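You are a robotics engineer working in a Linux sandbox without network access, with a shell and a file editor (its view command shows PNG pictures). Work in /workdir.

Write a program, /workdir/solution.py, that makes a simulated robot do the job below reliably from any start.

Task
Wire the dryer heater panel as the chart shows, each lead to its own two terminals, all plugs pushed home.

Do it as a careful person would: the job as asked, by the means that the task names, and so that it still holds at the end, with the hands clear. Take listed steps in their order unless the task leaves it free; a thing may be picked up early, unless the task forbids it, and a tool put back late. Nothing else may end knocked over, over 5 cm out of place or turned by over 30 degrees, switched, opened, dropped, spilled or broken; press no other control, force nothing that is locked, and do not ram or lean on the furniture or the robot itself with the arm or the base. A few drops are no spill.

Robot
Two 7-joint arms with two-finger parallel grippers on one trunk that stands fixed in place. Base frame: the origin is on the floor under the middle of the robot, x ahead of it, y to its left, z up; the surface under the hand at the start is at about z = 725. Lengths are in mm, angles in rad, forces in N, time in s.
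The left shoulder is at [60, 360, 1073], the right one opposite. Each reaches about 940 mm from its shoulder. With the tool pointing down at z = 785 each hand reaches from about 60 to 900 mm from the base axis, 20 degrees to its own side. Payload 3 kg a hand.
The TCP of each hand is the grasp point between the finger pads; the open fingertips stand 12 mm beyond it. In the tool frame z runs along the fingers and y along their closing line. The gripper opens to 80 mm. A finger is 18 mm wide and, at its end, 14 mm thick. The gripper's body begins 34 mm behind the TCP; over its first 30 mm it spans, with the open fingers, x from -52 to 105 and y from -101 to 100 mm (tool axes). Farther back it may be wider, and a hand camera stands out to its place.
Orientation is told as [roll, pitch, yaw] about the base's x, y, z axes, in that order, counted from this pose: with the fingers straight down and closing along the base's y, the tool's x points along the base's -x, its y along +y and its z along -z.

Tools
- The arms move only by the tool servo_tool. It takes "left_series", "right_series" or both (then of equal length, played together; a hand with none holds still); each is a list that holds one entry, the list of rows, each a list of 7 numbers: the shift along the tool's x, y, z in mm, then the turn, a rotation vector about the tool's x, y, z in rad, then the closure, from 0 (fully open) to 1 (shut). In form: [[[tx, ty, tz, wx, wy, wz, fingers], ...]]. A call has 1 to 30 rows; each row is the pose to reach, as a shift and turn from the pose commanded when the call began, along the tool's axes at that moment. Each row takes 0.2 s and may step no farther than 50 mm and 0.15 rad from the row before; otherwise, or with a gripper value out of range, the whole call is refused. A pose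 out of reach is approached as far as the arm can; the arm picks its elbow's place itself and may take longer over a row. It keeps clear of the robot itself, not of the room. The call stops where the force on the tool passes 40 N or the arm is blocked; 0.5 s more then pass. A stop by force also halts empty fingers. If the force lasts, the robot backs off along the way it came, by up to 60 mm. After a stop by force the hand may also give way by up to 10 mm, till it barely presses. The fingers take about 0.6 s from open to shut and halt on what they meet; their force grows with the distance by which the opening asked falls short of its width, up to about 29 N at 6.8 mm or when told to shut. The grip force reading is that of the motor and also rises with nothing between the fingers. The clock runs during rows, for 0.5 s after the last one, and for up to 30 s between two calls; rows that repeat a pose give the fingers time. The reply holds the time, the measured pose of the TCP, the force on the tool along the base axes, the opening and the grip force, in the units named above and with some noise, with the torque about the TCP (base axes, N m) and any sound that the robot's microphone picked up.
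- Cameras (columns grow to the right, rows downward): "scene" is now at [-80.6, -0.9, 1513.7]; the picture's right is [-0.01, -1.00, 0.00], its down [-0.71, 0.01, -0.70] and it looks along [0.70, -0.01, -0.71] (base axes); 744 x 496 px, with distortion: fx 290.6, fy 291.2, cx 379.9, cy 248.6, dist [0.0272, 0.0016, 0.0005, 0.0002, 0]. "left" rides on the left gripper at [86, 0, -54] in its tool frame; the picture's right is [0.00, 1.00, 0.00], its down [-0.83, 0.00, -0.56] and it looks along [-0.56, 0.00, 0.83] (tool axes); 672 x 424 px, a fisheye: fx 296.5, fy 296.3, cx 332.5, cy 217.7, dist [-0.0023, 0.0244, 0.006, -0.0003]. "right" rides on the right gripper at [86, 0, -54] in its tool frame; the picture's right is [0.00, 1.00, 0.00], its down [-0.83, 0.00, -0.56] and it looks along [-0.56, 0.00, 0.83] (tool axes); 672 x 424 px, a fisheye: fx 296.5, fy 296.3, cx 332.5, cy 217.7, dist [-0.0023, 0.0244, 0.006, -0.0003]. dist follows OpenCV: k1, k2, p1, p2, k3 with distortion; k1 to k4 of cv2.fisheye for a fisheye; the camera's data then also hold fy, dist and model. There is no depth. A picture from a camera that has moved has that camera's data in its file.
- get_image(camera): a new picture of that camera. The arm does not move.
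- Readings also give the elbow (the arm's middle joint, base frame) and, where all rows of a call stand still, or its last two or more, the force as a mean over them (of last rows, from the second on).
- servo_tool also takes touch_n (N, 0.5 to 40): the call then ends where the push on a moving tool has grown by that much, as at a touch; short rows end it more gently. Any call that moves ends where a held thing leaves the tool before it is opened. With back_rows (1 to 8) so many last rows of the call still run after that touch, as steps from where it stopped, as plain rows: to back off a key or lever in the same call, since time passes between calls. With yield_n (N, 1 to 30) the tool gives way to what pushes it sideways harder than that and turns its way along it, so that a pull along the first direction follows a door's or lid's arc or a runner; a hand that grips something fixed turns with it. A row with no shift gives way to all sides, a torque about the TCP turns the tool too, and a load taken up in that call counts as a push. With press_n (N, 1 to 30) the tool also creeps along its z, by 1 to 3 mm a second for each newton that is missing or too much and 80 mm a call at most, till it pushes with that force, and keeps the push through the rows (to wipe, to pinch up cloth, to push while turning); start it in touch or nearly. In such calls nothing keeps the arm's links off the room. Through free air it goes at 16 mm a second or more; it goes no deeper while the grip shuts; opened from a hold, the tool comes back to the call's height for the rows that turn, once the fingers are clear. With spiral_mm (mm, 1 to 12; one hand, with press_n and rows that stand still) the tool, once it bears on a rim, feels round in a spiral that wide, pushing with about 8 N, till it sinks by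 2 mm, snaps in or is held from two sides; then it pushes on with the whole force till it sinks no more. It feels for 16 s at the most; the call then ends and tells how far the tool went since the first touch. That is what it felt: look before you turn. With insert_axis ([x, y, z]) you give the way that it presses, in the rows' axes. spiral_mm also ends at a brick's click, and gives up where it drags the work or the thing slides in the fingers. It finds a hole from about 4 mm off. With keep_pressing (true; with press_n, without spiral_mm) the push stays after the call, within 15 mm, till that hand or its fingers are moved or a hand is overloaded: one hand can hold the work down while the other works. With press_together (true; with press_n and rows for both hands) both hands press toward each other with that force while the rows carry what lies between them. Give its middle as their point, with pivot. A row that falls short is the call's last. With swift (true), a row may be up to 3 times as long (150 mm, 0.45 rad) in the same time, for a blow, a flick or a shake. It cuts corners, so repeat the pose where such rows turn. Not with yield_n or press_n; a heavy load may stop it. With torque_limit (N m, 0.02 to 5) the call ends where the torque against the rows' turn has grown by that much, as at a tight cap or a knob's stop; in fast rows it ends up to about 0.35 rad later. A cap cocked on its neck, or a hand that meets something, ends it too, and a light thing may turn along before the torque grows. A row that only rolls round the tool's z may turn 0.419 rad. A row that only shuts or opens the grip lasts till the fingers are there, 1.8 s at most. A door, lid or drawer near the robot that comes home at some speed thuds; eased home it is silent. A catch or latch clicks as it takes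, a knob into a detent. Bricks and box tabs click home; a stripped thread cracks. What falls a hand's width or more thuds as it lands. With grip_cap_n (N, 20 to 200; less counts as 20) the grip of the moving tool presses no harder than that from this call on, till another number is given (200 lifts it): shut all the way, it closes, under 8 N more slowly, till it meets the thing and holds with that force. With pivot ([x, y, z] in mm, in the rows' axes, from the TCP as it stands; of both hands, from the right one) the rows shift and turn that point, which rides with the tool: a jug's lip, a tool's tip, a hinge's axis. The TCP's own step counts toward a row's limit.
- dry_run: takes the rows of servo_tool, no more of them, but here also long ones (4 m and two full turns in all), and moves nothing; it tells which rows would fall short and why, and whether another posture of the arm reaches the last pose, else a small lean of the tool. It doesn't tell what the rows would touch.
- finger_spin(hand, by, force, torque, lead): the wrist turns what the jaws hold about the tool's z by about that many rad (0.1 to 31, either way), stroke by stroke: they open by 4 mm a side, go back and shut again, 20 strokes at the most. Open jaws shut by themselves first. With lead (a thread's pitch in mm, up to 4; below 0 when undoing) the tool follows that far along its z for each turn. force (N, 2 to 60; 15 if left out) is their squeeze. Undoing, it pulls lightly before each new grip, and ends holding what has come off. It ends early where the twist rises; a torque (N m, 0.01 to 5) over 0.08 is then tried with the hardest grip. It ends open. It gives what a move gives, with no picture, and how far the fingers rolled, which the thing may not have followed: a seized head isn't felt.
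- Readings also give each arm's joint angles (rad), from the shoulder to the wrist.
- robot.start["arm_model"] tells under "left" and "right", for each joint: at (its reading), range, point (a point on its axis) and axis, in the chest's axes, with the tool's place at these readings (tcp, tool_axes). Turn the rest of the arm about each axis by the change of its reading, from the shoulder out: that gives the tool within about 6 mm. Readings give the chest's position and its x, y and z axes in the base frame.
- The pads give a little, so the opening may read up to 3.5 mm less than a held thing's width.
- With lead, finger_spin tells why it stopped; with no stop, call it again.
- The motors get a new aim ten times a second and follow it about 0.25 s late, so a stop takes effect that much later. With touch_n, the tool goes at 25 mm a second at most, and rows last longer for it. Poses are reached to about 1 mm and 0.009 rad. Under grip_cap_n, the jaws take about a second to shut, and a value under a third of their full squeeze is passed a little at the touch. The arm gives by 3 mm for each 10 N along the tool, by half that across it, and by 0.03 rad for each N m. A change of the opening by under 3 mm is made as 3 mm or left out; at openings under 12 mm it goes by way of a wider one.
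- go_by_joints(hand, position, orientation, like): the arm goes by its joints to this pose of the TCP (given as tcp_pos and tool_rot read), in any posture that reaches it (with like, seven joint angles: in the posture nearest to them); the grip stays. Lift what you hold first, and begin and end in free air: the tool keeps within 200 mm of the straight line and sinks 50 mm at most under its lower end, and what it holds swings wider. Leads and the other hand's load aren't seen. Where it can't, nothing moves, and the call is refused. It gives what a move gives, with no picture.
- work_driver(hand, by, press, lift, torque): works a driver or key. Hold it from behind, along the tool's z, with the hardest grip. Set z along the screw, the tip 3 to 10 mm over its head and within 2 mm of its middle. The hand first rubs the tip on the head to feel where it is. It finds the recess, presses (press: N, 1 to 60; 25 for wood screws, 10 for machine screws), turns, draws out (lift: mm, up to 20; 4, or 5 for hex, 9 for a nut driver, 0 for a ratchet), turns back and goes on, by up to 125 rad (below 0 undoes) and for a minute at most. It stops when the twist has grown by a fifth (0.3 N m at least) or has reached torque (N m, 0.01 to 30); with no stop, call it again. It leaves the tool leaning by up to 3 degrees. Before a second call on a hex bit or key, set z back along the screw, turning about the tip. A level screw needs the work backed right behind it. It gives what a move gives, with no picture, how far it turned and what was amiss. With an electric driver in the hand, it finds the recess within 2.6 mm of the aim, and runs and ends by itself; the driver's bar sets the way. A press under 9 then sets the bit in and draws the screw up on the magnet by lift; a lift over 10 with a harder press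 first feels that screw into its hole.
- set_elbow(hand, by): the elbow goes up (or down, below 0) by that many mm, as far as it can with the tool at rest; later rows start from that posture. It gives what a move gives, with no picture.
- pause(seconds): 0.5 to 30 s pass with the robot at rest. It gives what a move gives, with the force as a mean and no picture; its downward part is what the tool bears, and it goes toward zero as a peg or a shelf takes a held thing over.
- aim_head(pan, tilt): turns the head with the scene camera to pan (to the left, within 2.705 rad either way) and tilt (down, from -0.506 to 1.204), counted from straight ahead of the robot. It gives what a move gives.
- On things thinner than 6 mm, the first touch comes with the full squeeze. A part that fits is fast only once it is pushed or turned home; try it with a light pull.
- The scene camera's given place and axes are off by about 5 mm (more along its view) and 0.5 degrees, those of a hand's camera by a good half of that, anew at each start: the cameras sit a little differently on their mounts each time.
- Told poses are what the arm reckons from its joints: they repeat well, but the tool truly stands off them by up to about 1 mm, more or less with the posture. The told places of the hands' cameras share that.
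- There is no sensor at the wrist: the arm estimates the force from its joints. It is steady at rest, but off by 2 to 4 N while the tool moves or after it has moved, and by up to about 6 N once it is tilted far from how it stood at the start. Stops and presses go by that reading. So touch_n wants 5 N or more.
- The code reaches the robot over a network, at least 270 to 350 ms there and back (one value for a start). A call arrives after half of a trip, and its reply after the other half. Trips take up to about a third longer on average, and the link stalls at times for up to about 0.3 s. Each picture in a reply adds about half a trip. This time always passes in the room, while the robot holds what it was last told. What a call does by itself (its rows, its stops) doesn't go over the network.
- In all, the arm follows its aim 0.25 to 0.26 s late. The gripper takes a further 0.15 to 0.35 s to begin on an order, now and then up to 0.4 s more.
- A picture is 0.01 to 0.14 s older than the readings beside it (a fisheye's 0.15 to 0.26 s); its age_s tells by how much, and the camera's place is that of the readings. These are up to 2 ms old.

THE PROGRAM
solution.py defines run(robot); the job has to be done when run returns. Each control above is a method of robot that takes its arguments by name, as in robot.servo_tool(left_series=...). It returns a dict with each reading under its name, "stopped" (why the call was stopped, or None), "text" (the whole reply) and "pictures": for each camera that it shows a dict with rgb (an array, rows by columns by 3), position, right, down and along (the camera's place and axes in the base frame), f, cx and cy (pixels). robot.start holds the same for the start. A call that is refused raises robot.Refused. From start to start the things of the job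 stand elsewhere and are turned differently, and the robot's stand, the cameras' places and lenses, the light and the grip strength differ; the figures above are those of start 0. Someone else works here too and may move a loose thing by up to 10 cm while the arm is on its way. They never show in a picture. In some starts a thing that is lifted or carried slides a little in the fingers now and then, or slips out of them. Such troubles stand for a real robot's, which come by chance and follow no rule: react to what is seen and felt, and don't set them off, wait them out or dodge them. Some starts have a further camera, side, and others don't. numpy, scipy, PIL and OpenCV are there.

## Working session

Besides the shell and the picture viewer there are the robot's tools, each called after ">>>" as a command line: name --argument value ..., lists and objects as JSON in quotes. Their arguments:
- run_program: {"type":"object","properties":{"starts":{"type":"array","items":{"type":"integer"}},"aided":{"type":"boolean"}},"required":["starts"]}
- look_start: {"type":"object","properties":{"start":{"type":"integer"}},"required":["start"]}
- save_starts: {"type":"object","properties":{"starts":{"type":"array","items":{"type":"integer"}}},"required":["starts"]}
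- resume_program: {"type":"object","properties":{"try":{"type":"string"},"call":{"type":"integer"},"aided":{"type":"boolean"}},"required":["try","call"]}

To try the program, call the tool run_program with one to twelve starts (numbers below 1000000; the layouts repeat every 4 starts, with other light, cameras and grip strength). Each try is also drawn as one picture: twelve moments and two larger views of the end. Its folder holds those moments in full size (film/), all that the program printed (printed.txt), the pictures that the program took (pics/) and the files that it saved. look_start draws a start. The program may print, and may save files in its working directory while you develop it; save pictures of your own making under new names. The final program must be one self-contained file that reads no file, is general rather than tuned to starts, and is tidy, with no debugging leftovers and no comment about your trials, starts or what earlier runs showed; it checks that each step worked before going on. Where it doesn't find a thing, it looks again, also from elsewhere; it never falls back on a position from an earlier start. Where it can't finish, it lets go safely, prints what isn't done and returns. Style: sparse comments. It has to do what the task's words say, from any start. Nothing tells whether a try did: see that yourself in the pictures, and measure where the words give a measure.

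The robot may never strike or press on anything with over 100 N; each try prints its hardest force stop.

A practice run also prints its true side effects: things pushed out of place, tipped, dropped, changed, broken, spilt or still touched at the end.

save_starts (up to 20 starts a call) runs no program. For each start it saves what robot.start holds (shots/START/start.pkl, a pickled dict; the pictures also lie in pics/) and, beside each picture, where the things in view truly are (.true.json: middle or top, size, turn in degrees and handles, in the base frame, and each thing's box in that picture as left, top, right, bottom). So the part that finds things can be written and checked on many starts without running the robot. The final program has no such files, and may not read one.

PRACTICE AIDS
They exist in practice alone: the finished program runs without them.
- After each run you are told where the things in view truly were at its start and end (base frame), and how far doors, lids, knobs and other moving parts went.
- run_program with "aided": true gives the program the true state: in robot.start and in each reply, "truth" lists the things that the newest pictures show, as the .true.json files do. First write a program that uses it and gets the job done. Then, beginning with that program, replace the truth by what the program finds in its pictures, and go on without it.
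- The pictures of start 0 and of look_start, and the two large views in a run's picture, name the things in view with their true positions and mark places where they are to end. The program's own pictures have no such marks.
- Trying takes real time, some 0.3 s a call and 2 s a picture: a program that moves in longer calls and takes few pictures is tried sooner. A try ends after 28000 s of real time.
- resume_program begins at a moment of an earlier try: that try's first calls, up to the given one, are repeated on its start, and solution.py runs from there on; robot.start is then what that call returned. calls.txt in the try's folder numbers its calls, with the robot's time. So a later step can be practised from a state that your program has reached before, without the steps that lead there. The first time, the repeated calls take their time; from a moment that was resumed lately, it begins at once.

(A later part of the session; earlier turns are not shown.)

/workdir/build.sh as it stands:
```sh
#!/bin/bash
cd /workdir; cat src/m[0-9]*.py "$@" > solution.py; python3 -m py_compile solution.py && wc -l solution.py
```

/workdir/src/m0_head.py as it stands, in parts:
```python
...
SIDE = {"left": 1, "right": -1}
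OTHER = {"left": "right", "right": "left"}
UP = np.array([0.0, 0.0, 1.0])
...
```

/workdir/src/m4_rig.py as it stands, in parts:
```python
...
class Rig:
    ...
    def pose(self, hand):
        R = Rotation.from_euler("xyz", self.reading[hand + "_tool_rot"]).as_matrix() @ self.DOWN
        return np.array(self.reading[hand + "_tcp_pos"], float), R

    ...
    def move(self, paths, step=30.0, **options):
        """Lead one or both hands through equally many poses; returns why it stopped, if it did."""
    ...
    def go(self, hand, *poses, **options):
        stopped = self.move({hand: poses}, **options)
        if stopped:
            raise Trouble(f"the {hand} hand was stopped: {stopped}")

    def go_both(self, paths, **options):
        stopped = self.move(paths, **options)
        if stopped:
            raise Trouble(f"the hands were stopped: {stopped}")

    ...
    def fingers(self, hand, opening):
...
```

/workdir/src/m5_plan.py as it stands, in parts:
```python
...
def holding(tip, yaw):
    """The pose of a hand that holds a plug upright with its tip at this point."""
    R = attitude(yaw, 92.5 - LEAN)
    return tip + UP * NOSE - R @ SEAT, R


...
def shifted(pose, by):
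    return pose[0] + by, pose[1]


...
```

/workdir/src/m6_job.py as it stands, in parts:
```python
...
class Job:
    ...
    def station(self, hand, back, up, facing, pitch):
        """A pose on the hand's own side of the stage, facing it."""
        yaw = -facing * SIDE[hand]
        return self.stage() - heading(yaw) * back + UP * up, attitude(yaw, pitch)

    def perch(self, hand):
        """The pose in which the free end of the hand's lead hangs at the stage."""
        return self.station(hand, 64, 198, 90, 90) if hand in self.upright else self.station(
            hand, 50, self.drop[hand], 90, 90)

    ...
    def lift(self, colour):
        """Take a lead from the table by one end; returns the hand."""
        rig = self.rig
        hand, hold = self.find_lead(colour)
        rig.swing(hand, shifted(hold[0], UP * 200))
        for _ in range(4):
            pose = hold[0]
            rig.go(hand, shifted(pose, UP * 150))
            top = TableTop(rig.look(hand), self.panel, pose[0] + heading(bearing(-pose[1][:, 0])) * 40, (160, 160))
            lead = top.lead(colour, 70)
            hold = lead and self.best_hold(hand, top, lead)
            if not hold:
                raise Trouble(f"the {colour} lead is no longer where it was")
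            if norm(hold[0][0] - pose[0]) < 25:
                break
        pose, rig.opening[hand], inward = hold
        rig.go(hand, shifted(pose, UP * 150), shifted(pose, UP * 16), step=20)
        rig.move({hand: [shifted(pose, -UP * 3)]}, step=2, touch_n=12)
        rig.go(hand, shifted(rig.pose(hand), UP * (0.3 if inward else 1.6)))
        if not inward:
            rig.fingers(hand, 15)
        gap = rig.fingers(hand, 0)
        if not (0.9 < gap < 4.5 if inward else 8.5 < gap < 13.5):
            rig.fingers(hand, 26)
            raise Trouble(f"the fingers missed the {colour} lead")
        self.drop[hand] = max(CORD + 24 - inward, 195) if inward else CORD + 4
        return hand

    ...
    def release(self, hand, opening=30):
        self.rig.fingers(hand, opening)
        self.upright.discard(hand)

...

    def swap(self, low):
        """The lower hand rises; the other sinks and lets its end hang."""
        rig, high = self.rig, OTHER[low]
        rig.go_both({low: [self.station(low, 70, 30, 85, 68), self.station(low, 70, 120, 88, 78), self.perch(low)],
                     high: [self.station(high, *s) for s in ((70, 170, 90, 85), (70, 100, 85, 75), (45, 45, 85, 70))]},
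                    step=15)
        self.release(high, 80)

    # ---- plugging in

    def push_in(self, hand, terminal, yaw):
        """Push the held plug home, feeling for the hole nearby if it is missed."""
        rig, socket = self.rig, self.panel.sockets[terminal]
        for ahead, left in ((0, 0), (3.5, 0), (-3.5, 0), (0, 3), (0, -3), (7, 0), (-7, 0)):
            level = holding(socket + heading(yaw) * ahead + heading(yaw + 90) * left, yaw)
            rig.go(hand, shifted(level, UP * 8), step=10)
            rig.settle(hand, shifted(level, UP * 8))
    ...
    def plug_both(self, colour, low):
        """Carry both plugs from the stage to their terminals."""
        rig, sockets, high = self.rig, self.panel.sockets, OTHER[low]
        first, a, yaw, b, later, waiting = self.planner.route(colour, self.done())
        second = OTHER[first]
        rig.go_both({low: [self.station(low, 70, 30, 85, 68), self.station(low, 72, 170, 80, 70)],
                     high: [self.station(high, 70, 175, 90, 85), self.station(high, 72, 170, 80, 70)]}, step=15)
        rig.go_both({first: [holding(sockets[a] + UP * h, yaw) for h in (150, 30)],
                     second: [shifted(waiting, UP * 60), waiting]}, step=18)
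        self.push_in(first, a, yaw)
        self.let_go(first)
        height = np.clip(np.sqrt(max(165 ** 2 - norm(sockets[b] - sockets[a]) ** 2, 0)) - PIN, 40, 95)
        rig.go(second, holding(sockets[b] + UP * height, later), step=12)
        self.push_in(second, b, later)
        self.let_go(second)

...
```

View /workdir/dev/a.png

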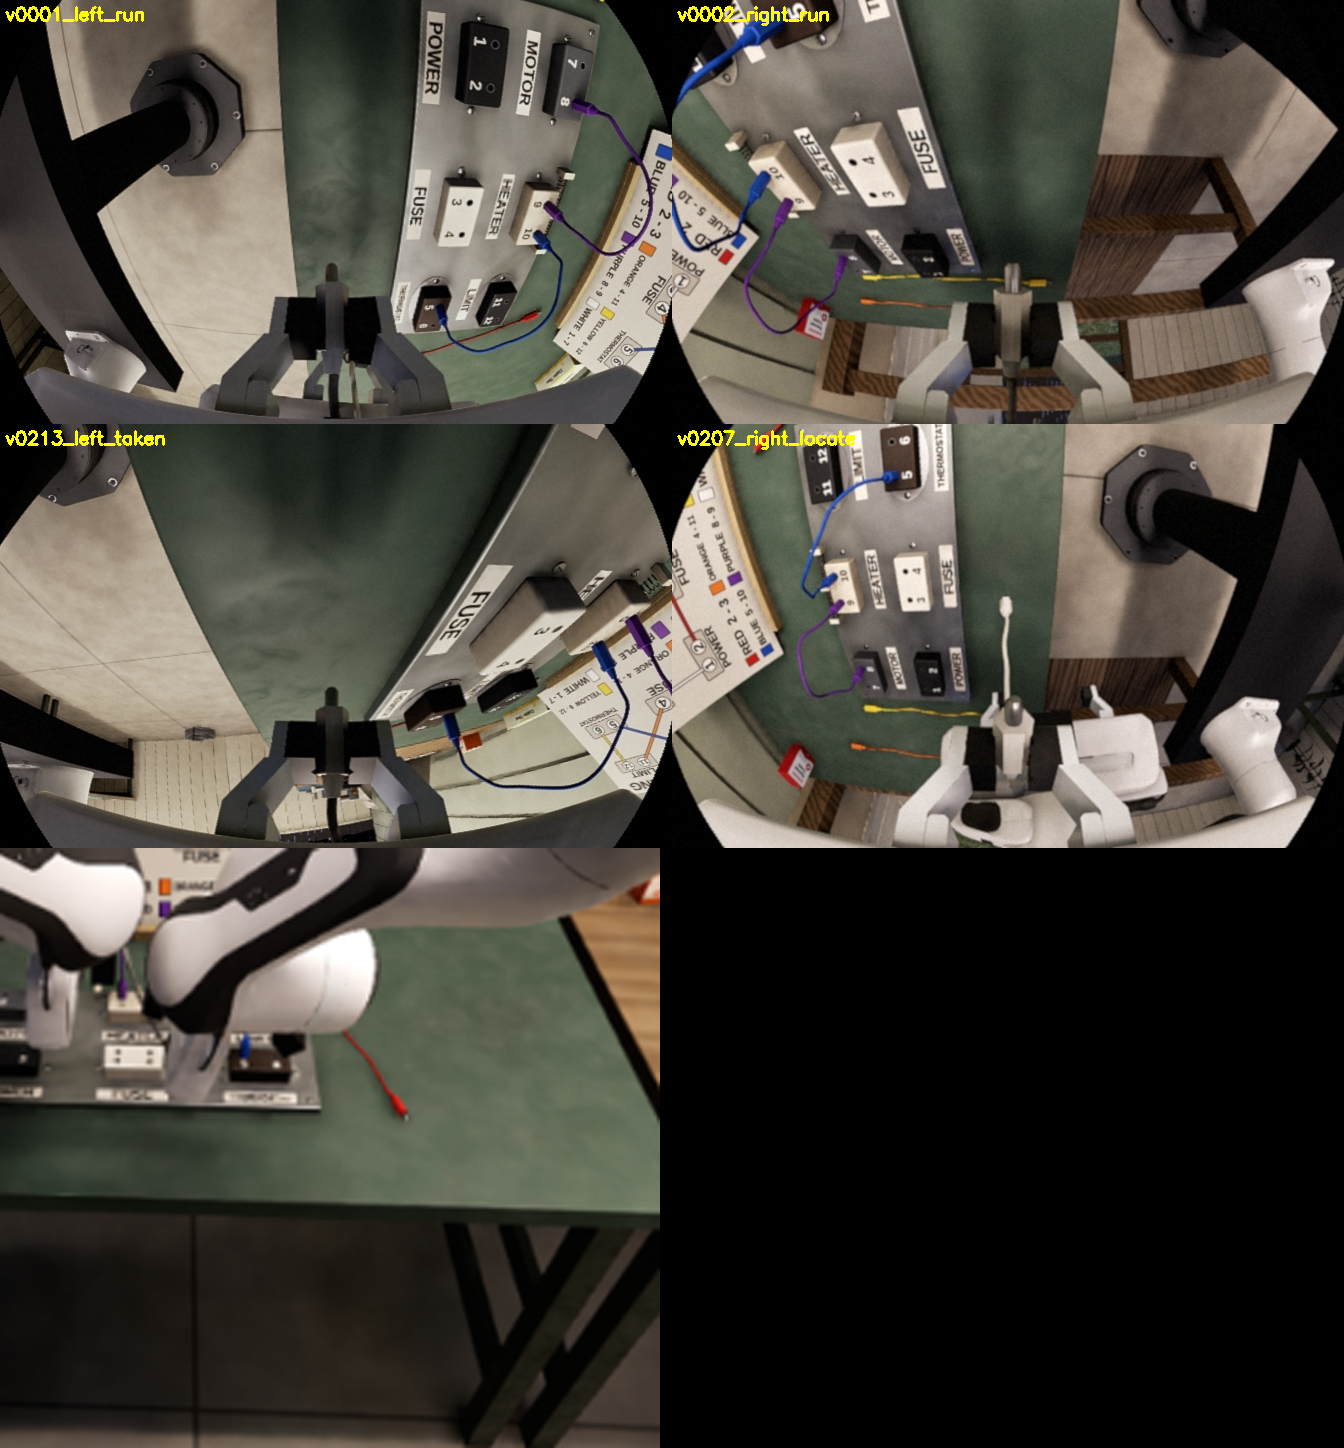

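```bash
cd /workdir && python3 - <<'E'
s=open('src/m6_job.py').read()
a=s.index("    def swap("); b=s.index("    # ---- plugging in")
s=s[:a]+'''    def carry(self, paths):
        """Move both hands with the lead between them, stopping if the cord comes taut."""
        self.rig.go_both(paths, step=15, touch_n=14)

    def part(self, low):
        """Draw the lower hand back and aside, so that the cord comes off its body, and bring the hands level."""
        high = OTHER[low]
        back = shifted(self.rig.pose(low), self.panel.R @ [-25, 65 * SIDE[low], 25])
        self.carry({low: [back, self.station(low, 80, 120, 85, 66)],
                    high: [self.station(high, 65, 165, 90, 80), self.station(high, 80, 120, 85, 66)]})

    def swap(self, low):
        """The lower hand rises; the other sinks and lets its end hang."""
        high = OTHER[low]
        self.part(low)
        self.carry({low: [self.station(low, 50, 190, 90, 66)], high: [self.station(high, 55, 45, 85, 70)]})
        self.release(high, 80)
        self.rig.go_both({low: [self.perch(low)], high: [self.station(high, 90, 60, 85, 80)]}, step=10)

'''+s[b:]
a=s.index("        rig.go_both({low: [self.station(low, 70, 30, 85, 68), self.station(low, 72"); b=s.index("        self.push_in(first")
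s=s[:a]+'''        self.part(low)
        self.carry({first: [self.station(first, 78, 170, 80, 66), *(holding(sockets[a] + UP * h, yaw) for h in (150, 30))],
                    second: [self.station(second, 78, 170, 80, 66), shifted(waiting, UP * 60), waiting]})
'''+s[b:]
s=s.replace("rig, sockets, high = self.rig, self.panel.sockets, OTHER[low]","rig, sockets = self.rig, self.panel.sockets")
s=s.replace("self.station(hand, 64, 198, 90, 90)","self.station(hand, 46, 195, 90, 90)").replace("hand, 50, self.drop[hand], 90, 90)","hand, 58, self.drop[hand], 90, 90)")
s=s.replace('''        rig.move({hand: [shifted(pose, -UP * 3)]}, step=2, touch_n=12)
        rig.go(hand, shifted(rig.pose(hand), UP * (0.3 if inward else 1.6)))
        if not inward:
            rig.fingers(hand, 15)
''','''        if rig.move({hand: [shifted(pose, UP * (-3 if inward else 1.7))]}, step=0.8 if inward else 1.5, touch_n=12):
            rig.go(hand, shifted(rig.pose(hand), UP * 0.3))
        if not inward:
            rig.fingers(hand, 15)
''')
open('src/m6_job.py','w').write(s)
E
./build.sh src/dbg.py dev/x4.py
```

```text
1165 solution.py
```

>>> run_program --starts '[0,1,2,3]' --aided true

```text
start 0: the program ran to its end; ended at 87 s after 44 calls; force stops 0; side effects: none; picture: runs/022_start0/film.png
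truly, at the start (base frame, mm): red lead middle [766.0, -244.0, 728.0]; red plug middle [640.0, -283.0, 730.0], turned -173.0 degrees; red plug middle [882.0, -177.0, 730.0], turned -150.0 degrees; orange lead middle [742.0, 393.0, 728.0]; orange plug middle [609.0, 413.0, 730.0], turned 178.0 degrees; orange plug middle [875.0, 374.0, 730.0], turned 164.0 degrees; yellow lead middle [787.0, 302.0, 728.0]; yellow plug middle [652.0, 296.0, 730.0], turned -171.0 degrees; yellow plug middle [921.0, 309.0, 730.0], turned 176.0 degrees; blue lead middle [694.0, 272.0, 728.0]; blue plug middle [559.0, 267.0, 730.0], turned -170.0 degrees; blue plug middle [828.0, 278.0, 730.0], turned 177.0 degrees; purple lead middle [790.0, -241.0, 729.0]; purple plug middle [658.0, -212.0, 730.0], turned 160.0 degrees; purple plug middle [923.0, -261.0, 730.0], turned -174.0 degrees; white lead middle [792.0, -363.0, 728.0]
truly, at the end (base frame, mm): red lead middle [766.0, -244.0, 728.0]; red plug middle [640.0, -283.0, 730.0], turned -173.0 degrees; red plug middle [882.0, -177.0, 730.0], turned -150.0 degrees; orange lead middle [742.0, 393.0, 728.0]; orange plug middle [609.0, 413.0, 730.0], turned 178.0 degrees; orange plug middle [875.0, 374.0, 730.0], turned 164.0 degrees; yellow lead middle [787.0, 302.0, 728.0]; yellow plug middle [652.0, 296.0, 730.0], turned -171.0 degrees; yellow plug middle [921.0, 309.0, 730.0], turned 176.0 degrees; blue lead middle [694.0, 272.0, 728.0]; blue plug middle [559.0, 267.0, 730.0], turned -170.0 degrees; blue plug middle [828.0, 278.0, 730.0], turned 177.0 degrees; purple lead middle [790.0, -241.0, 729.0]; purple plug middle [658.0, -212.0, 730.0], turned 160.0 degrees; purple plug middle [923.0, -261.0, 730.0], turned -174.0 degrees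; white lead middle [792.0, -363.0, 728.0]
[739.1  29.4 762. ] {'red': (1, 2), 'orange': (3, 10), 'yellow': (5, 11), 'blue': (4, 9), 'purple': (7, 8), 'white': (0, 6)} 28
EXC lift:945 < connect:1069 < work:1082 < run:1086 < run:1162 Trouble('the fingers missed the purple lead')

start 1: the program ran to its end; ended at 316 s after 147 calls; force stops 0; side effects: heater blue lead b is still touched; picture: runs/022_start1/film.png
truly, at the start (base frame, mm): red lead middle [771.0, -229.0, 729.0]; red plug middle [646.0, -280.0, 730.0], turned -166.0 degrees; red plug middle [895.0, -177.0, 730.0], turned -156.0 degrees; orange lead middle [770.0, 429.0, 728.0]; orange plug middle [636.0, 444.0, 730.0], turned -180.0 degrees; orange plug middle [904.0, 416.0, 730.0], turned 167.0 degrees; yellow lead middle [689.0, 289.0, 728.0]; yellow plug middle [554.0, 296.0, 730.0], turned -177.0 degrees; yellow plug middle [823.0, 283.0, 730.0], turned 170.0 degrees; blue lead middle [754.0, 327.0, 728.0]; blue plug middle [619.0, 333.0, 730.0], turned -175.0 degrees; blue plug middle [889.0, 323.0, 730.0], turned 172.0 degrees; purple lead middle [765.0, -235.0, 728.0]; purple plug middle [632.0, -218.0, 730.0], turned -171.0 degrees; purple plug middle [898.0, -251.0, 730.0], turned 172.0 degrees; white lead middle [678.0, -359.0, 728.0]
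truly, at the end (base frame, mm): red lead middle [767.0, -237.0, 728.0]; red plug middle [641.0, -283.0, 730.0], turned -158.0 degrees; red plug middle [890.0, -182.0, 730.0], turned -161.0 degrees; orange lead middle [770.0, 429.0, 728.0]; orange plug middle [636.0, 444.0, 730.0], turned -180.0 degrees; orange plug middle [904.0, 416.0, 730.0], turned 167.0 degrees; yellow lead middle [689.0, 289.0, 728.0]; yellow plug middle [554.0, 296.0, 730.0], turned -177.0 degrees; yellow plug middle [823.0, 283.0, 730.0], turned 170.0 degrees; blue lead middle [573.0, 22.0, 934.0]; blue plug middle [573.0, 18.0, 805.0], turned -94.0 degrees; blue plug middle [568.0, -18.0, 982.0], turned -88.0 degrees; purple lead middle [794.0, 102.0, 842.0]; purple plug middle [790.0, 49.0, 772.0], turned 70.0 degrees; purple plug middle [790.0, 161.0, 772.0], turned 75.0 degrees; white lead middle [678.0, -359.0, 728.0]
[740.2  29.4 760.7] {'red': (1, 2), 'orange': (3, 10), 'yellow': (5, 11), 'blue': (4, 9), 'purple': (7, 8), 'white': (0, 6)} 26
   [147 servo_tool t=315.4] ['stopped in row 8 (left hand): the arm was blocked (arm near the other arm); the commanded pose is now the measured one']
EXC go:624 < take:997 < connect:1074 < work:1082 < run:1086 < run:1162 Trouble('the left hand was stopped: stopped in row 8 (left hand): the arm was blocked (arm near the other arm); the commanded pos

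start 2: the program ran to its end; ended at 309 s after 146 calls; force stops 0; side effects: heater blue lead b is still touched; picture: runs/022_start2/film.png
truly, at the start (base frame, mm): red lead middle [756.0, -323.0, 729.0]; red plug middle [631.0, -273.0, 730.0], turned 160.0 degrees; red plug middle [883.0, -367.0, 730.0], turned 164.0 degrees; orange lead middle [797.0, 425.0, 728.0]; orange plug middle [662.0, 429.0, 730.0], turned -175.0 degrees; orange plug middle [932.0, 421.0, 730.0], turned 171.0 degrees; yellow lead middle [703.0, 267.0, 728.0]; yellow plug middle [570.0, 246.0, 730.0], turned -165.0 degrees; yellow plug middle [836.0, 288.0, 730.0], turned -178.0 degrees; blue lead middle [772.0, 308.0, 728.0]; blue plug middle [638.0, 325.0, 730.0], turned -180.0 degrees; blue plug middle [906.0, 292.0, 730.0], turned 167.0 degrees; purple lead middle [679.0, -211.0, 728.0]; purple plug middle [548.0, -180.0, 730.0], turned 173.0 degrees; purple plug middle [811.0, -241.0, 730.0], turned 160.0 degrees; white lead middle [773.0, -304.0, 728.0]
truly, at the end (base frame, mm): red lead middle [756.0, -323.0, 729.0]; red plug middle [631.0, -273.0, 730.0], turned 160.0 degrees; red plug middle [883.0, -367.0, 730.0], turned 164.0 degrees; orange lead middle [797.0, 425.0, 728.0]; orange plug middle [662.0, 429.0, 730.0], turned -175.0 degrees; orange plug middle [932.0, 421.0, 730.0], turned 171.0 degrees; yellow lead middle [703.0, 267.0, 728.0]; yellow plug middle [570.0, 246.0, 730.0], turned -165.0 degrees; yellow plug middle [836.0, 288.0, 730.0], turned -179.0 degrees; blue lead middle [572.0, 22.0, 932.0]; blue plug middle [573.0, 18.0, 802.0], turned -87.0 degrees; blue plug middle [569.0, -19.0, 981.0], turned -95.0 degrees; purple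 lead middle [791.0, 103.0, 842.0]; purple plug middle [790.0, 49.0, 772.0], turned 79.0 degrees; purple plug middle [790.0, 161.0, 772.0], turned 63.0 degrees; white lead middle [773.0, -304.0, 728.0]
[740.6  29.1 761.6] {'red': (1, 2), 'orange': (3, 10), 'yellow': (5, 11), 'blue': (4, 9), 'purple': (7, 8), 'white': (0, 6)} 26
   [146 servo_tool t=309.1] ['stopped in row 7 (left hand): the arm was blocked (arm near the other arm); the commanded pose is now the measured one']
EXC go:624 < take:997 < connect:1074 < work:1082 < run:1086 < run:1162 Trouble('the left hand was stopped: stopped in row 7 (left hand): the arm was blocked (arm near the other arm); the commanded pos

start 3: the program ran to its end; ended at 847 s after 393 calls; force stops 0; side effects: heater orange lead b is still touched; picture: runs/022_start3/film.png
truly, at the start (base frame, mm): red lead middle [679.0, -275.0, 728.0]; red plug middle [545.0, -266.0, 730.0], turned -177.0 degrees; red plug middle [814.0, -281.0, 730.0], turned 172.0 degrees; orange lead middle [766.0, 412.0, 728.0]; orange plug middle [635.0, 443.0, 730.0], turned 173.0 degrees; orange plug middle [898.0, 383.0, 730.0], turned 160.0 degrees; yellow lead middle [751.0, 272.0, 728.0]; yellow plug middle [620.0, 303.0, 730.0], turned 173.0 degrees; yellow plug middle [882.0, 241.0, 730.0], turned 159.0 degrees; blue lead middle [695.0, 376.0, 728.0]; blue plug middle [572.0, 431.0, 730.0], turned 164.0 degrees; blue plug middle [819.0, 323.0, 730.0], turned 151.0 degrees; purple lead middle [735.0, -226.0, 728.0]; purple plug middle [601.0, -219.0, 730.0], turned -176.0 degrees; purple plug middle [870.0, -232.0, 730.0], turned 170.0 degrees; white lead middle [707.0, -358.0, 728.0]
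truly, at the end (base frame, mm): red lead middle [705.0, 87.0, 795.0]; red plug middle [690.0, 161.0, 772.0], turned 36.0 degrees; red plug middle [690.0, 49.0, 772.0], turned 162.0 degrees; orange lead middle [574.0, 22.0, 934.0]; orange plug middle [574.0, 18.0, 804.0], turned -93.0 degrees; orange plug middle [569.0, -19.0, 982.0], turned -87.0 degrees; yellow lead middle [751.0, 272.0, 728.0]; yellow plug middle [620.0, 303.0, 730.0], turned 173.0 degrees; yellow plug middle [882.0, 241.0, 730.0], turned 159.0 degrees; blue lead middle [748.0, -48.0, 833.0]; blue plug middle [690.0, -101.0, 772.0], turned -49.0 degrees; blue plug middle [790.0, 11.0, 772.0], turned -97.0 degrees; purple lead middle [793.0, 101.0, 841.0]; purple plug middle [790.0, 49.0, 772.0], turned 70.0 degrees; purple plug middle [790.0, 161.0, 772.0], turned 73.0 degrees; white lead middle [751.0, 173.0, 828.0]
[740.9  29.5 761. ] {'red': (1, 2), 'orange': (3, 10), 'yellow': (5, 11), 'blue': (4, 9), 'purple': (7, 8), 'white': (0, 6)} 26
   [393 servo_tool t=847.0] ['stopped in row 8 (left hand): the arm was blocked (arm near the other arm); the commanded pose is now the measured one']
EXC go:624 < take:997 < connect:1074 < work:1082 < run:1086 < run:1162 Trouble('the left hand was stopped: stopped in row 8 (left hand): the arm was blocked (arm near the other arm); the commanded pos
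```

```bash
cd /workdir; ls; ls src dev runs; cat build.sh; wc -l src/*.py
```

```text
__pycache__
build.sh
dev
pics
runs
shots
solution.py
src
start0
dev:
a.png
b.png
base.py
cal0.pkl
cal1.pkl
cal13.pkl
cal14.pkl
cal18.pkl
cal2.pkl
cal3.pkl
cal4.pkl
cal5.pkl
cal6.pkl
cal7.pkl
cal9.pkl
cam.py
e1.py
e2.py
e3.py
e4.py
e5.py
e6.py
e7.py
e8.py
env.py
env2.py
geo.py
kin.py
m5_old.py
mont.py
show.py
start0.py
sv.py
t1.py
t2.py
t3.py
t4.py
t5.py
t6.py
t7.py
x1.py
x2.py
x3.py
x4.py

runs:
002_start1
003_start0
004_start0
005_start0
006_start0
007_start0
008_start0
009_start0
010_start0
011_start0
012_start0
012_start1
012_start13
012_start14
012_start18
012_start2
012_start3
012_start4
012_start5
012_start6
012_start7
012_start9
013_start0
013_start1
013_start2
014_start1
015_start1
016_start0
016_start1
016_start2
016_start3
017_start2
018_start0
019_start0
019_start1
019_start2
019_start3
020_start1
021_start1
022_start0
022_start1
022_start2
022_start3

src:
dbg.py
m0_head.py
m1_arm.py
m2_cam.py
m3a_panel.py
m3b_leads.py
m3c_plug.py
m3d_chart.py
m4_rig.py
m5_plan.py
m6_job.py
#!/bin/bash
cd /workdir; cat src/m[0-9]*.py "$@" > solution.py; python3 -m py_compile solution.py && wc -l solution.py
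   38 src/dbg.py
   66 src/m0_head.py
   90 src/m1_arm.py
   56 src/m2_cam.py
  127 src/m3a_panel.py
   93 src/m3b_leads.py
   52 src/m3c_plug.py
   57 src/m3d_chart.py
  121 src/m4_rig.py
  125 src/m5_plan.py
  299 src/m6_job.py
 1124 total
```

```bash
cd /workdir; cat src/m0_head.py src/m1_arm.py src/m2_cam.py src/m4_rig.py
```

```text
"""Wire the heater panel as its chart shows.

Each lead is lifted by one end. Each hand in turn takes the plug that hangs
down, so that both plugs end up pin down in the fingers; then the two are
pushed into their terminals one after the other.
"""
import functools
import itertools
import re

import cv2
import numpy as np
from scipy import ndimage, optimize, sparse
from scipy.sparse import csgraph
from scipy.spatial import cKDTree
from scipy.spatial.transform import Rotation

HANDS = ("left", "right")
SIDE = {"left": 1, "right": -1}
OTHER = {"left": "right", "right": "left"}
UP = np.array([0.0, 0.0, 1.0])
TABLE_Z = 725.0


class Trouble(Exception):
    """A step did not work out."""


# ---------------------------------------------------------------- geometry

def unit(v):
    v = np.asarray(v, float)
    return v / (np.linalg.norm(v, axis=-1, keepdims=True) + 1e-12)


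def norm(v):
    return np.linalg.norm(v, axis=-1)


def heading(yaw):
    return np.array([np.cos(np.radians(yaw)), np.sin(np.radians(yaw)), 0.0])


def bearing(v):
    return float(np.degrees(np.arctan2(v[1], v[0])))


def turn(vector):
    return cv2.Rodrigues(np.asarray(vector, float))[0]


def turn_vector(R):
    return Rotation.from_matrix(R).as_rotvec()


def attitude(yaw, pitch=90.0):
    """Tool axes with the fingers `pitch` degrees below level and the camera behind them."""
    ahead, s, c = heading(yaw), np.sin(np.radians(pitch)), np.cos(np.radians(pitch))
    x, z = -UP * c - ahead * s, ahead * c - UP * s
    return np.column_stack([x, np.cross(z, x), z])


def between(a, b, share):
    return a[0] + (b[0] - a[0]) * share, a[1] @ turn(turn_vector(a[1].T @ b[1]) * share)


class Arm:
    """Kinematics of one arm."""

    REST = np.array([0.1, 0.5, 0.2, 1.9, 0.0, 1.0, -0.6])
    EASE = np.array([0.7, 0.2, 0.7, 0.1, 0.25, 0.5, 0.03])

    def __init__(self, start, hand):
        model = start["arm_model"][hand]
        axes, origin = np.array(start["chest axes"]).T, np.array(start["chest position"])
        self.at = np.array(model["at"])
        self.low, self.high = np.array(model["range"]).T
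        self.points = np.array(model["point"]) @ axes.T + origin
        self.axes = unit(model["axis"]) @ axes.T
        self.tcp = axes @ np.array(model["tcp"]) + origin
        self.R = Rotation.from_matrix(axes @ np.array(model["tool_axes"]).T).as_matrix()
        self.cross = np.array([np.cross(np.eye(3), a) for a in self.axes])

    def forward(self, q):
        angle = (q - self.at)[:, None, None]
        turns = np.eye(3) + np.sin(angle) * self.cross + (1 - np.cos(angle)) * self.cross @ self.cross
        R, shift, points, axes = np.eye(3), np.zeros(3), np.zeros((7, 3)), np.zeros((7, 3))
        for i in range(7):
            points[i], axes[i] = R @ self.points[i] + shift, R @ self.axes[i]
            R = R @ turns[i]
            shift = points[i] - R @ self.points[i]
        return R @ self.tcp + shift, R @ self.R, points, axes

    def solve(self, p, R):
        """An easy posture that reaches the pose, or None."""
        q, low, high = self.REST.copy(), self.low + 0.35, self.high - 0.35
        low[3] = 0.6
        for i in range(60):
            tcp, now, points, axes = self.forward(q)
            error = np.r_[(p - tcp) / 300, cv2.Rodrigues(R @ now.T)[0].ravel()]
            J = np.r_[np.cross(axes, tcp - points).T / 300, axes.T]
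            over, weight = q - np.clip(q, low, high), min(1e5, 30 * 2.0 ** i)
            damping = self.EASE + 20 * (over != 0) + 0.5 + 0.05 * weight * norm(error)
            step = np.linalg.solve(weight * J.T @ J + np.diag(damping),
                                   weight * J.T @ error - self.EASE * (q - self.REST) - 20 * over)
            size = np.abs(step).max() + 1e-12
            q = np.clip(q + step * min(1, 0.4 / size), self.low + 0.03, self.high - 0.03)
            if i > 12 and size < 2e-3:
                break
        return q if norm(error) < 2e-3 else None

    def strain(self, p, R):
        """How near to its limits the arm is in this pose; inf if out of reach."""
        q = self.solve(p, R)
        if q is None:
            return np.inf
        room = np.minimum(q - self.low, self.high - q)
        room[3] = min(room[3], q[3] - 0.45)
        return float(np.sum(np.maximum(0, 0.45 - room) ** 2) * 10 + 0.1 * self.EASE @ (q - self.REST) ** 2)

    def links(self, p, R):
        """Points along the forearm and the wrist in this pose."""
        q = self.solve(p, R)
        points = self.forward(self.REST if q is None else q)[2]
        corners = np.array([points[3], points[4], p - R[:, 2] * 207, points[6]])
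        return np.linspace(corners[:-1], corners[1:], 8).reshape(-1, 3)


def hull(gap):
    """The gripper as boxes (low corner, high corner) in the tool frame."""
    tip, root = gap / 2 + 14, gap / 2 + 27
    return np.array([[[-9, -tip, -5], [9, tip, 12]], [[-10, -root, -34], [10, root, -5]],
                     [[-21, -101, -100], [21, 101, -34]], [[-52, -16, -81], [-21, 16, -42]],
                     [[72, -15, -79], [100, 15, -46]], [[21, -15, -100], [107, 15, -62]],
                     [[-46, -46, -290], [46, 46, -100]]], float)


def clearance(pose, points, gap=12.0):
    """Signed distance of each point from the gripper."""
    boxes, local = hull(gap), ((points - pose[0]) @ pose[1])[:, None]
    out = np.maximum(boxes[:, 0] - local, local - boxes[:, 1])
    return (norm(np.maximum(out, 0)) + np.minimum(out.max(-1), 0)).min(-1)


def skin(pose, gap=12.0):
    """Points on the edges of the gripper's boxes."""
    shares = np.array([s for s in itertools.product(np.linspace(0, 1, 5), repeat=3)
                       if sum(v in (0, 1) for v in s) >= 2])
    boxes = hull(gap)[:, None]
    return (boxes[:, :, 0] + shares * (boxes[:, :, 1] - boxes[:, :, 0])).reshape(-1, 3) @ pose[1].T + pose[0]


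def hands_apart(a, b):
    return min(clearance(a, skin(b)).min(), clearance(b, skin(a)).min())


# ------------------------------------------------------------------ cameras

CAMERA_AT = np.array([86.0, 0.0, -54.0])
CAMERA_ALONG = unit([-0.56, 0.0, 0.83])


def viewpoint(target, yaw, pitch, distance):
    R = attitude(yaw, pitch)
    return np.asarray(target, float) - R @ (CAMERA_AT + CAMERA_ALONG * distance), R


class View:
    """One picture of a hand's fisheye camera."""

    def __init__(self, picture, hand, pose, mount=np.zeros(6)):
        self.hand, self.pose, self.rgb = hand, pose, np.ascontiguousarray(picture["rgb"])
        self.told_p = np.array(picture["position"], float)
        self.told_R = Rotation.from_matrix(np.c_[picture["right"], picture["down"], picture["along"]]).as_matrix()
        self.focal = np.array([picture["f"], picture.get("fy", picture["f"])])
        self.centre = np.array([picture["cx"], picture["cy"]])
        self.lens = np.r_[picture["dist"][3::-1], 1.0]
        self.remount(mount)

    def remount(self, mount):
        """Correct the camera's told place by a shift and a turn in its own axes."""
        self.p, self.R = self.told_p + self.told_R @ mount[:3], self.told_R @ turn(mount[3:])

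    def project(self, points):
        v = (np.asarray(points, float) - self.p) @ self.R
        r = np.hypot(v[..., 0], v[..., 1]) + 1e-9
        angle = np.arctan2(r, v[..., 2])
        return v[..., :2] * (angle * np.polyval(self.lens, angle ** 2) / r)[..., None] * self.focal + self.centre

    def ray(self, pixels):
        m = (np.asarray(pixels, float) - self.centre) / self.focal
        angle = r = norm(m) + 1e-9
        for _ in range(10):
            angle = r / np.polyval(self.lens, angle ** 2)
        return np.concatenate([m * (np.sin(angle) / r)[..., None], np.cos(angle)[..., None]], -1) @ self.R.T

    def on_level(self, pixels, z):
        ray = self.ray(pixels)
        return self.p + ray * ((z - self.p[2]) / ray[..., 2])[..., None]

    def sees(self, points):
        """Whether the points are in the picture and clear of the open gripper."""
        u, v = np.moveaxis((self.project(points) - self.centre) / self.focal, -1, 0)
        fingers = (v > 0.2) & (np.abs(u) > 0.3)
        return (np.hypot(u, v) < 1.08) & (v > -0.69) & (v < 0.5) & ~fingers

    def sample(self, points, image=None):
        """The picture's values at a grid of points in space."""
        pixels = self.project(points).astype(np.float32)
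        return cv2.remap(self.rgb if image is None else image, pixels, None, cv2.INTER_LINEAR)


# ------------------------------------------------------------------- motion

class Rig:
    """The robot, with moves given as poses in the base frame."""

    DOWN = np.diag([-1.0, 1.0, -1.0])

    def __init__(self, robot):
        self.robot, self.reading = robot, robot.start
        self.arms = {h: Arm(robot.start, h) for h in HANDS}
        self.opening = {h: 80.0 for h in HANDS}
        self.mount = {h: np.zeros(6) for h in HANDS}
        self.aim = {h: self.pose(h) for h in HANDS}
        self.sounds = []

    def call(self, name, **arguments):
        reply = getattr(self.robot, name)(**arguments)
        if "left_tcp_pos" in reply:
            self.reading = reply
        self.sounds += re.findall(r"snap|pop", " ".join(re.findall(r"heard.*", reply["text"])))
        return reply

    def pose(self, hand):
        R = Rotation.from_euler("xyz", self.reading[hand + "_tool_rot"]).as_matrix() @ self.DOWN
        return np.array(self.reading[hand + "_tcp_pos"], float), R

    def gap(self, hand):
        return self.reading[hand + "_finger_gap"]

    def force(self, hand):
        return np.array(self.reading[hand + "_contact_force"], float)

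    def look(self, hand):
        picture = self.call("get_image", camera=hand)["pictures"][hand]
        return View(picture, hand, self.pose(hand), self.mount[hand])

    def wait(self, seconds):
        self.call("pause", seconds=seconds)

    def origin(self, hand):
        """The pose that rows count from: the last aim where a load holds the hand off it."""
        return self.aim[hand] if norm(self.aim[hand][0] - self.pose(hand)[0]) > 2.5 else self.pose(hand)

    def play(self, tracks, **options):
        series = {}
        for hand, track in tracks.items():
            p0, R0 = self.origin(hand)
            closure = 1 - self.opening[hand] / 80
            series[hand + "_series"] = [[np.r_[R0.T @ (p - p0), turn_vector(R0.T @ R), closure].tolist()
                                         for p, R in track]]
        reply = self.call("servo_tool", **series, **options)
        short = "out of reach" in reply["text"] and any(self.miss(h, tracks[h][-1]) > 3 for h in tracks)
        stopped = reply["stopped"] or ("it fell short" if short else None)
        for hand, track in tracks.items():
            self.aim[hand] = self.pose(hand) if stopped else track[-1]
        return stopped

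    def move(self, paths, step=30.0, **options):
        """Lead one or both hands through equally many poses; returns why it stopped, if it did."""
        tracks, last = {h: [] for h in paths}, {h: self.origin(h) for h in paths}
        for goals in zip(*paths.values()):
            goals = dict(zip(paths, goals))
            rows = max(max(norm(goals[h][0] - last[h][0]) / step,
                           norm(turn_vector(last[h][1].T @ goals[h][1])) / 0.11) for h in paths)
            for share in np.linspace(0, 1, int(rows) + 2)[1:]:
                for h in paths:
                    tracks[h].append(between(last[h], goals[h], share))
            last = goals
        for first in range(0, len(tracks[next(iter(paths))]), 30):
            part = {h: track[first:first + 30] for h, track in tracks.items()}
            stopped = self.play(part, **options)
            if stopped:
                return stopped
        return None

    def miss(self, hand, pose):
        p, R = self.pose(hand)
        return norm(p - pose[0]) + 60 * norm(turn_vector(R.T @ pose[1]))

    def go(self, hand, *poses, **options):
        stopped = self.move({hand: poses}, **options)
        if stopped:
            raise Trouble(f"the {hand} hand was stopped: {stopped}")

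    def go_both(self, paths, **options):
        stopped = self.move(paths, **options)
        if stopped:
            raise Trouble(f"the hands were stopped: {stopped}")

    def settle(self, hand, pose):
        for _ in range(3):
            if norm(self.pose(hand)[0] - pose[0]) < 0.45:
                break
            self.go(hand, pose)

    def swing(self, hand, pose):
        """Go by the joints, which also brings the arm into an easy posture."""
        posture = self.arms[hand].solve(*pose)
        if posture is None:
            raise Trouble(f"a pose is out of the {hand} hand's reach")
        angles = Rotation.from_matrix(pose[1] @ self.DOWN).as_euler("xyz")
        try:
            self.call("go_by_joints", hand=hand, position=pose[0].tolist(), orientation=angles.tolist(),
                      like=posture.tolist())
            self.aim[hand] = self.pose(hand)
        except self.robot.Refused:
            self.go(hand, pose)
        if self.miss(hand, pose) > 10:
            raise Trouble(f"the {hand} hand did not arrive")

    def fingers(self, hand, opening):
        self.opening[hand] = opening
        self.play({hand: [self.origin(hand)]})
        for _ in range(3):
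            gap = self.gap(hand)
            if abs(gap - opening) < 2 or (opening == 0 and gap < 14):
                break
            self.wait(0.5)
        return self.gap(hand)
```

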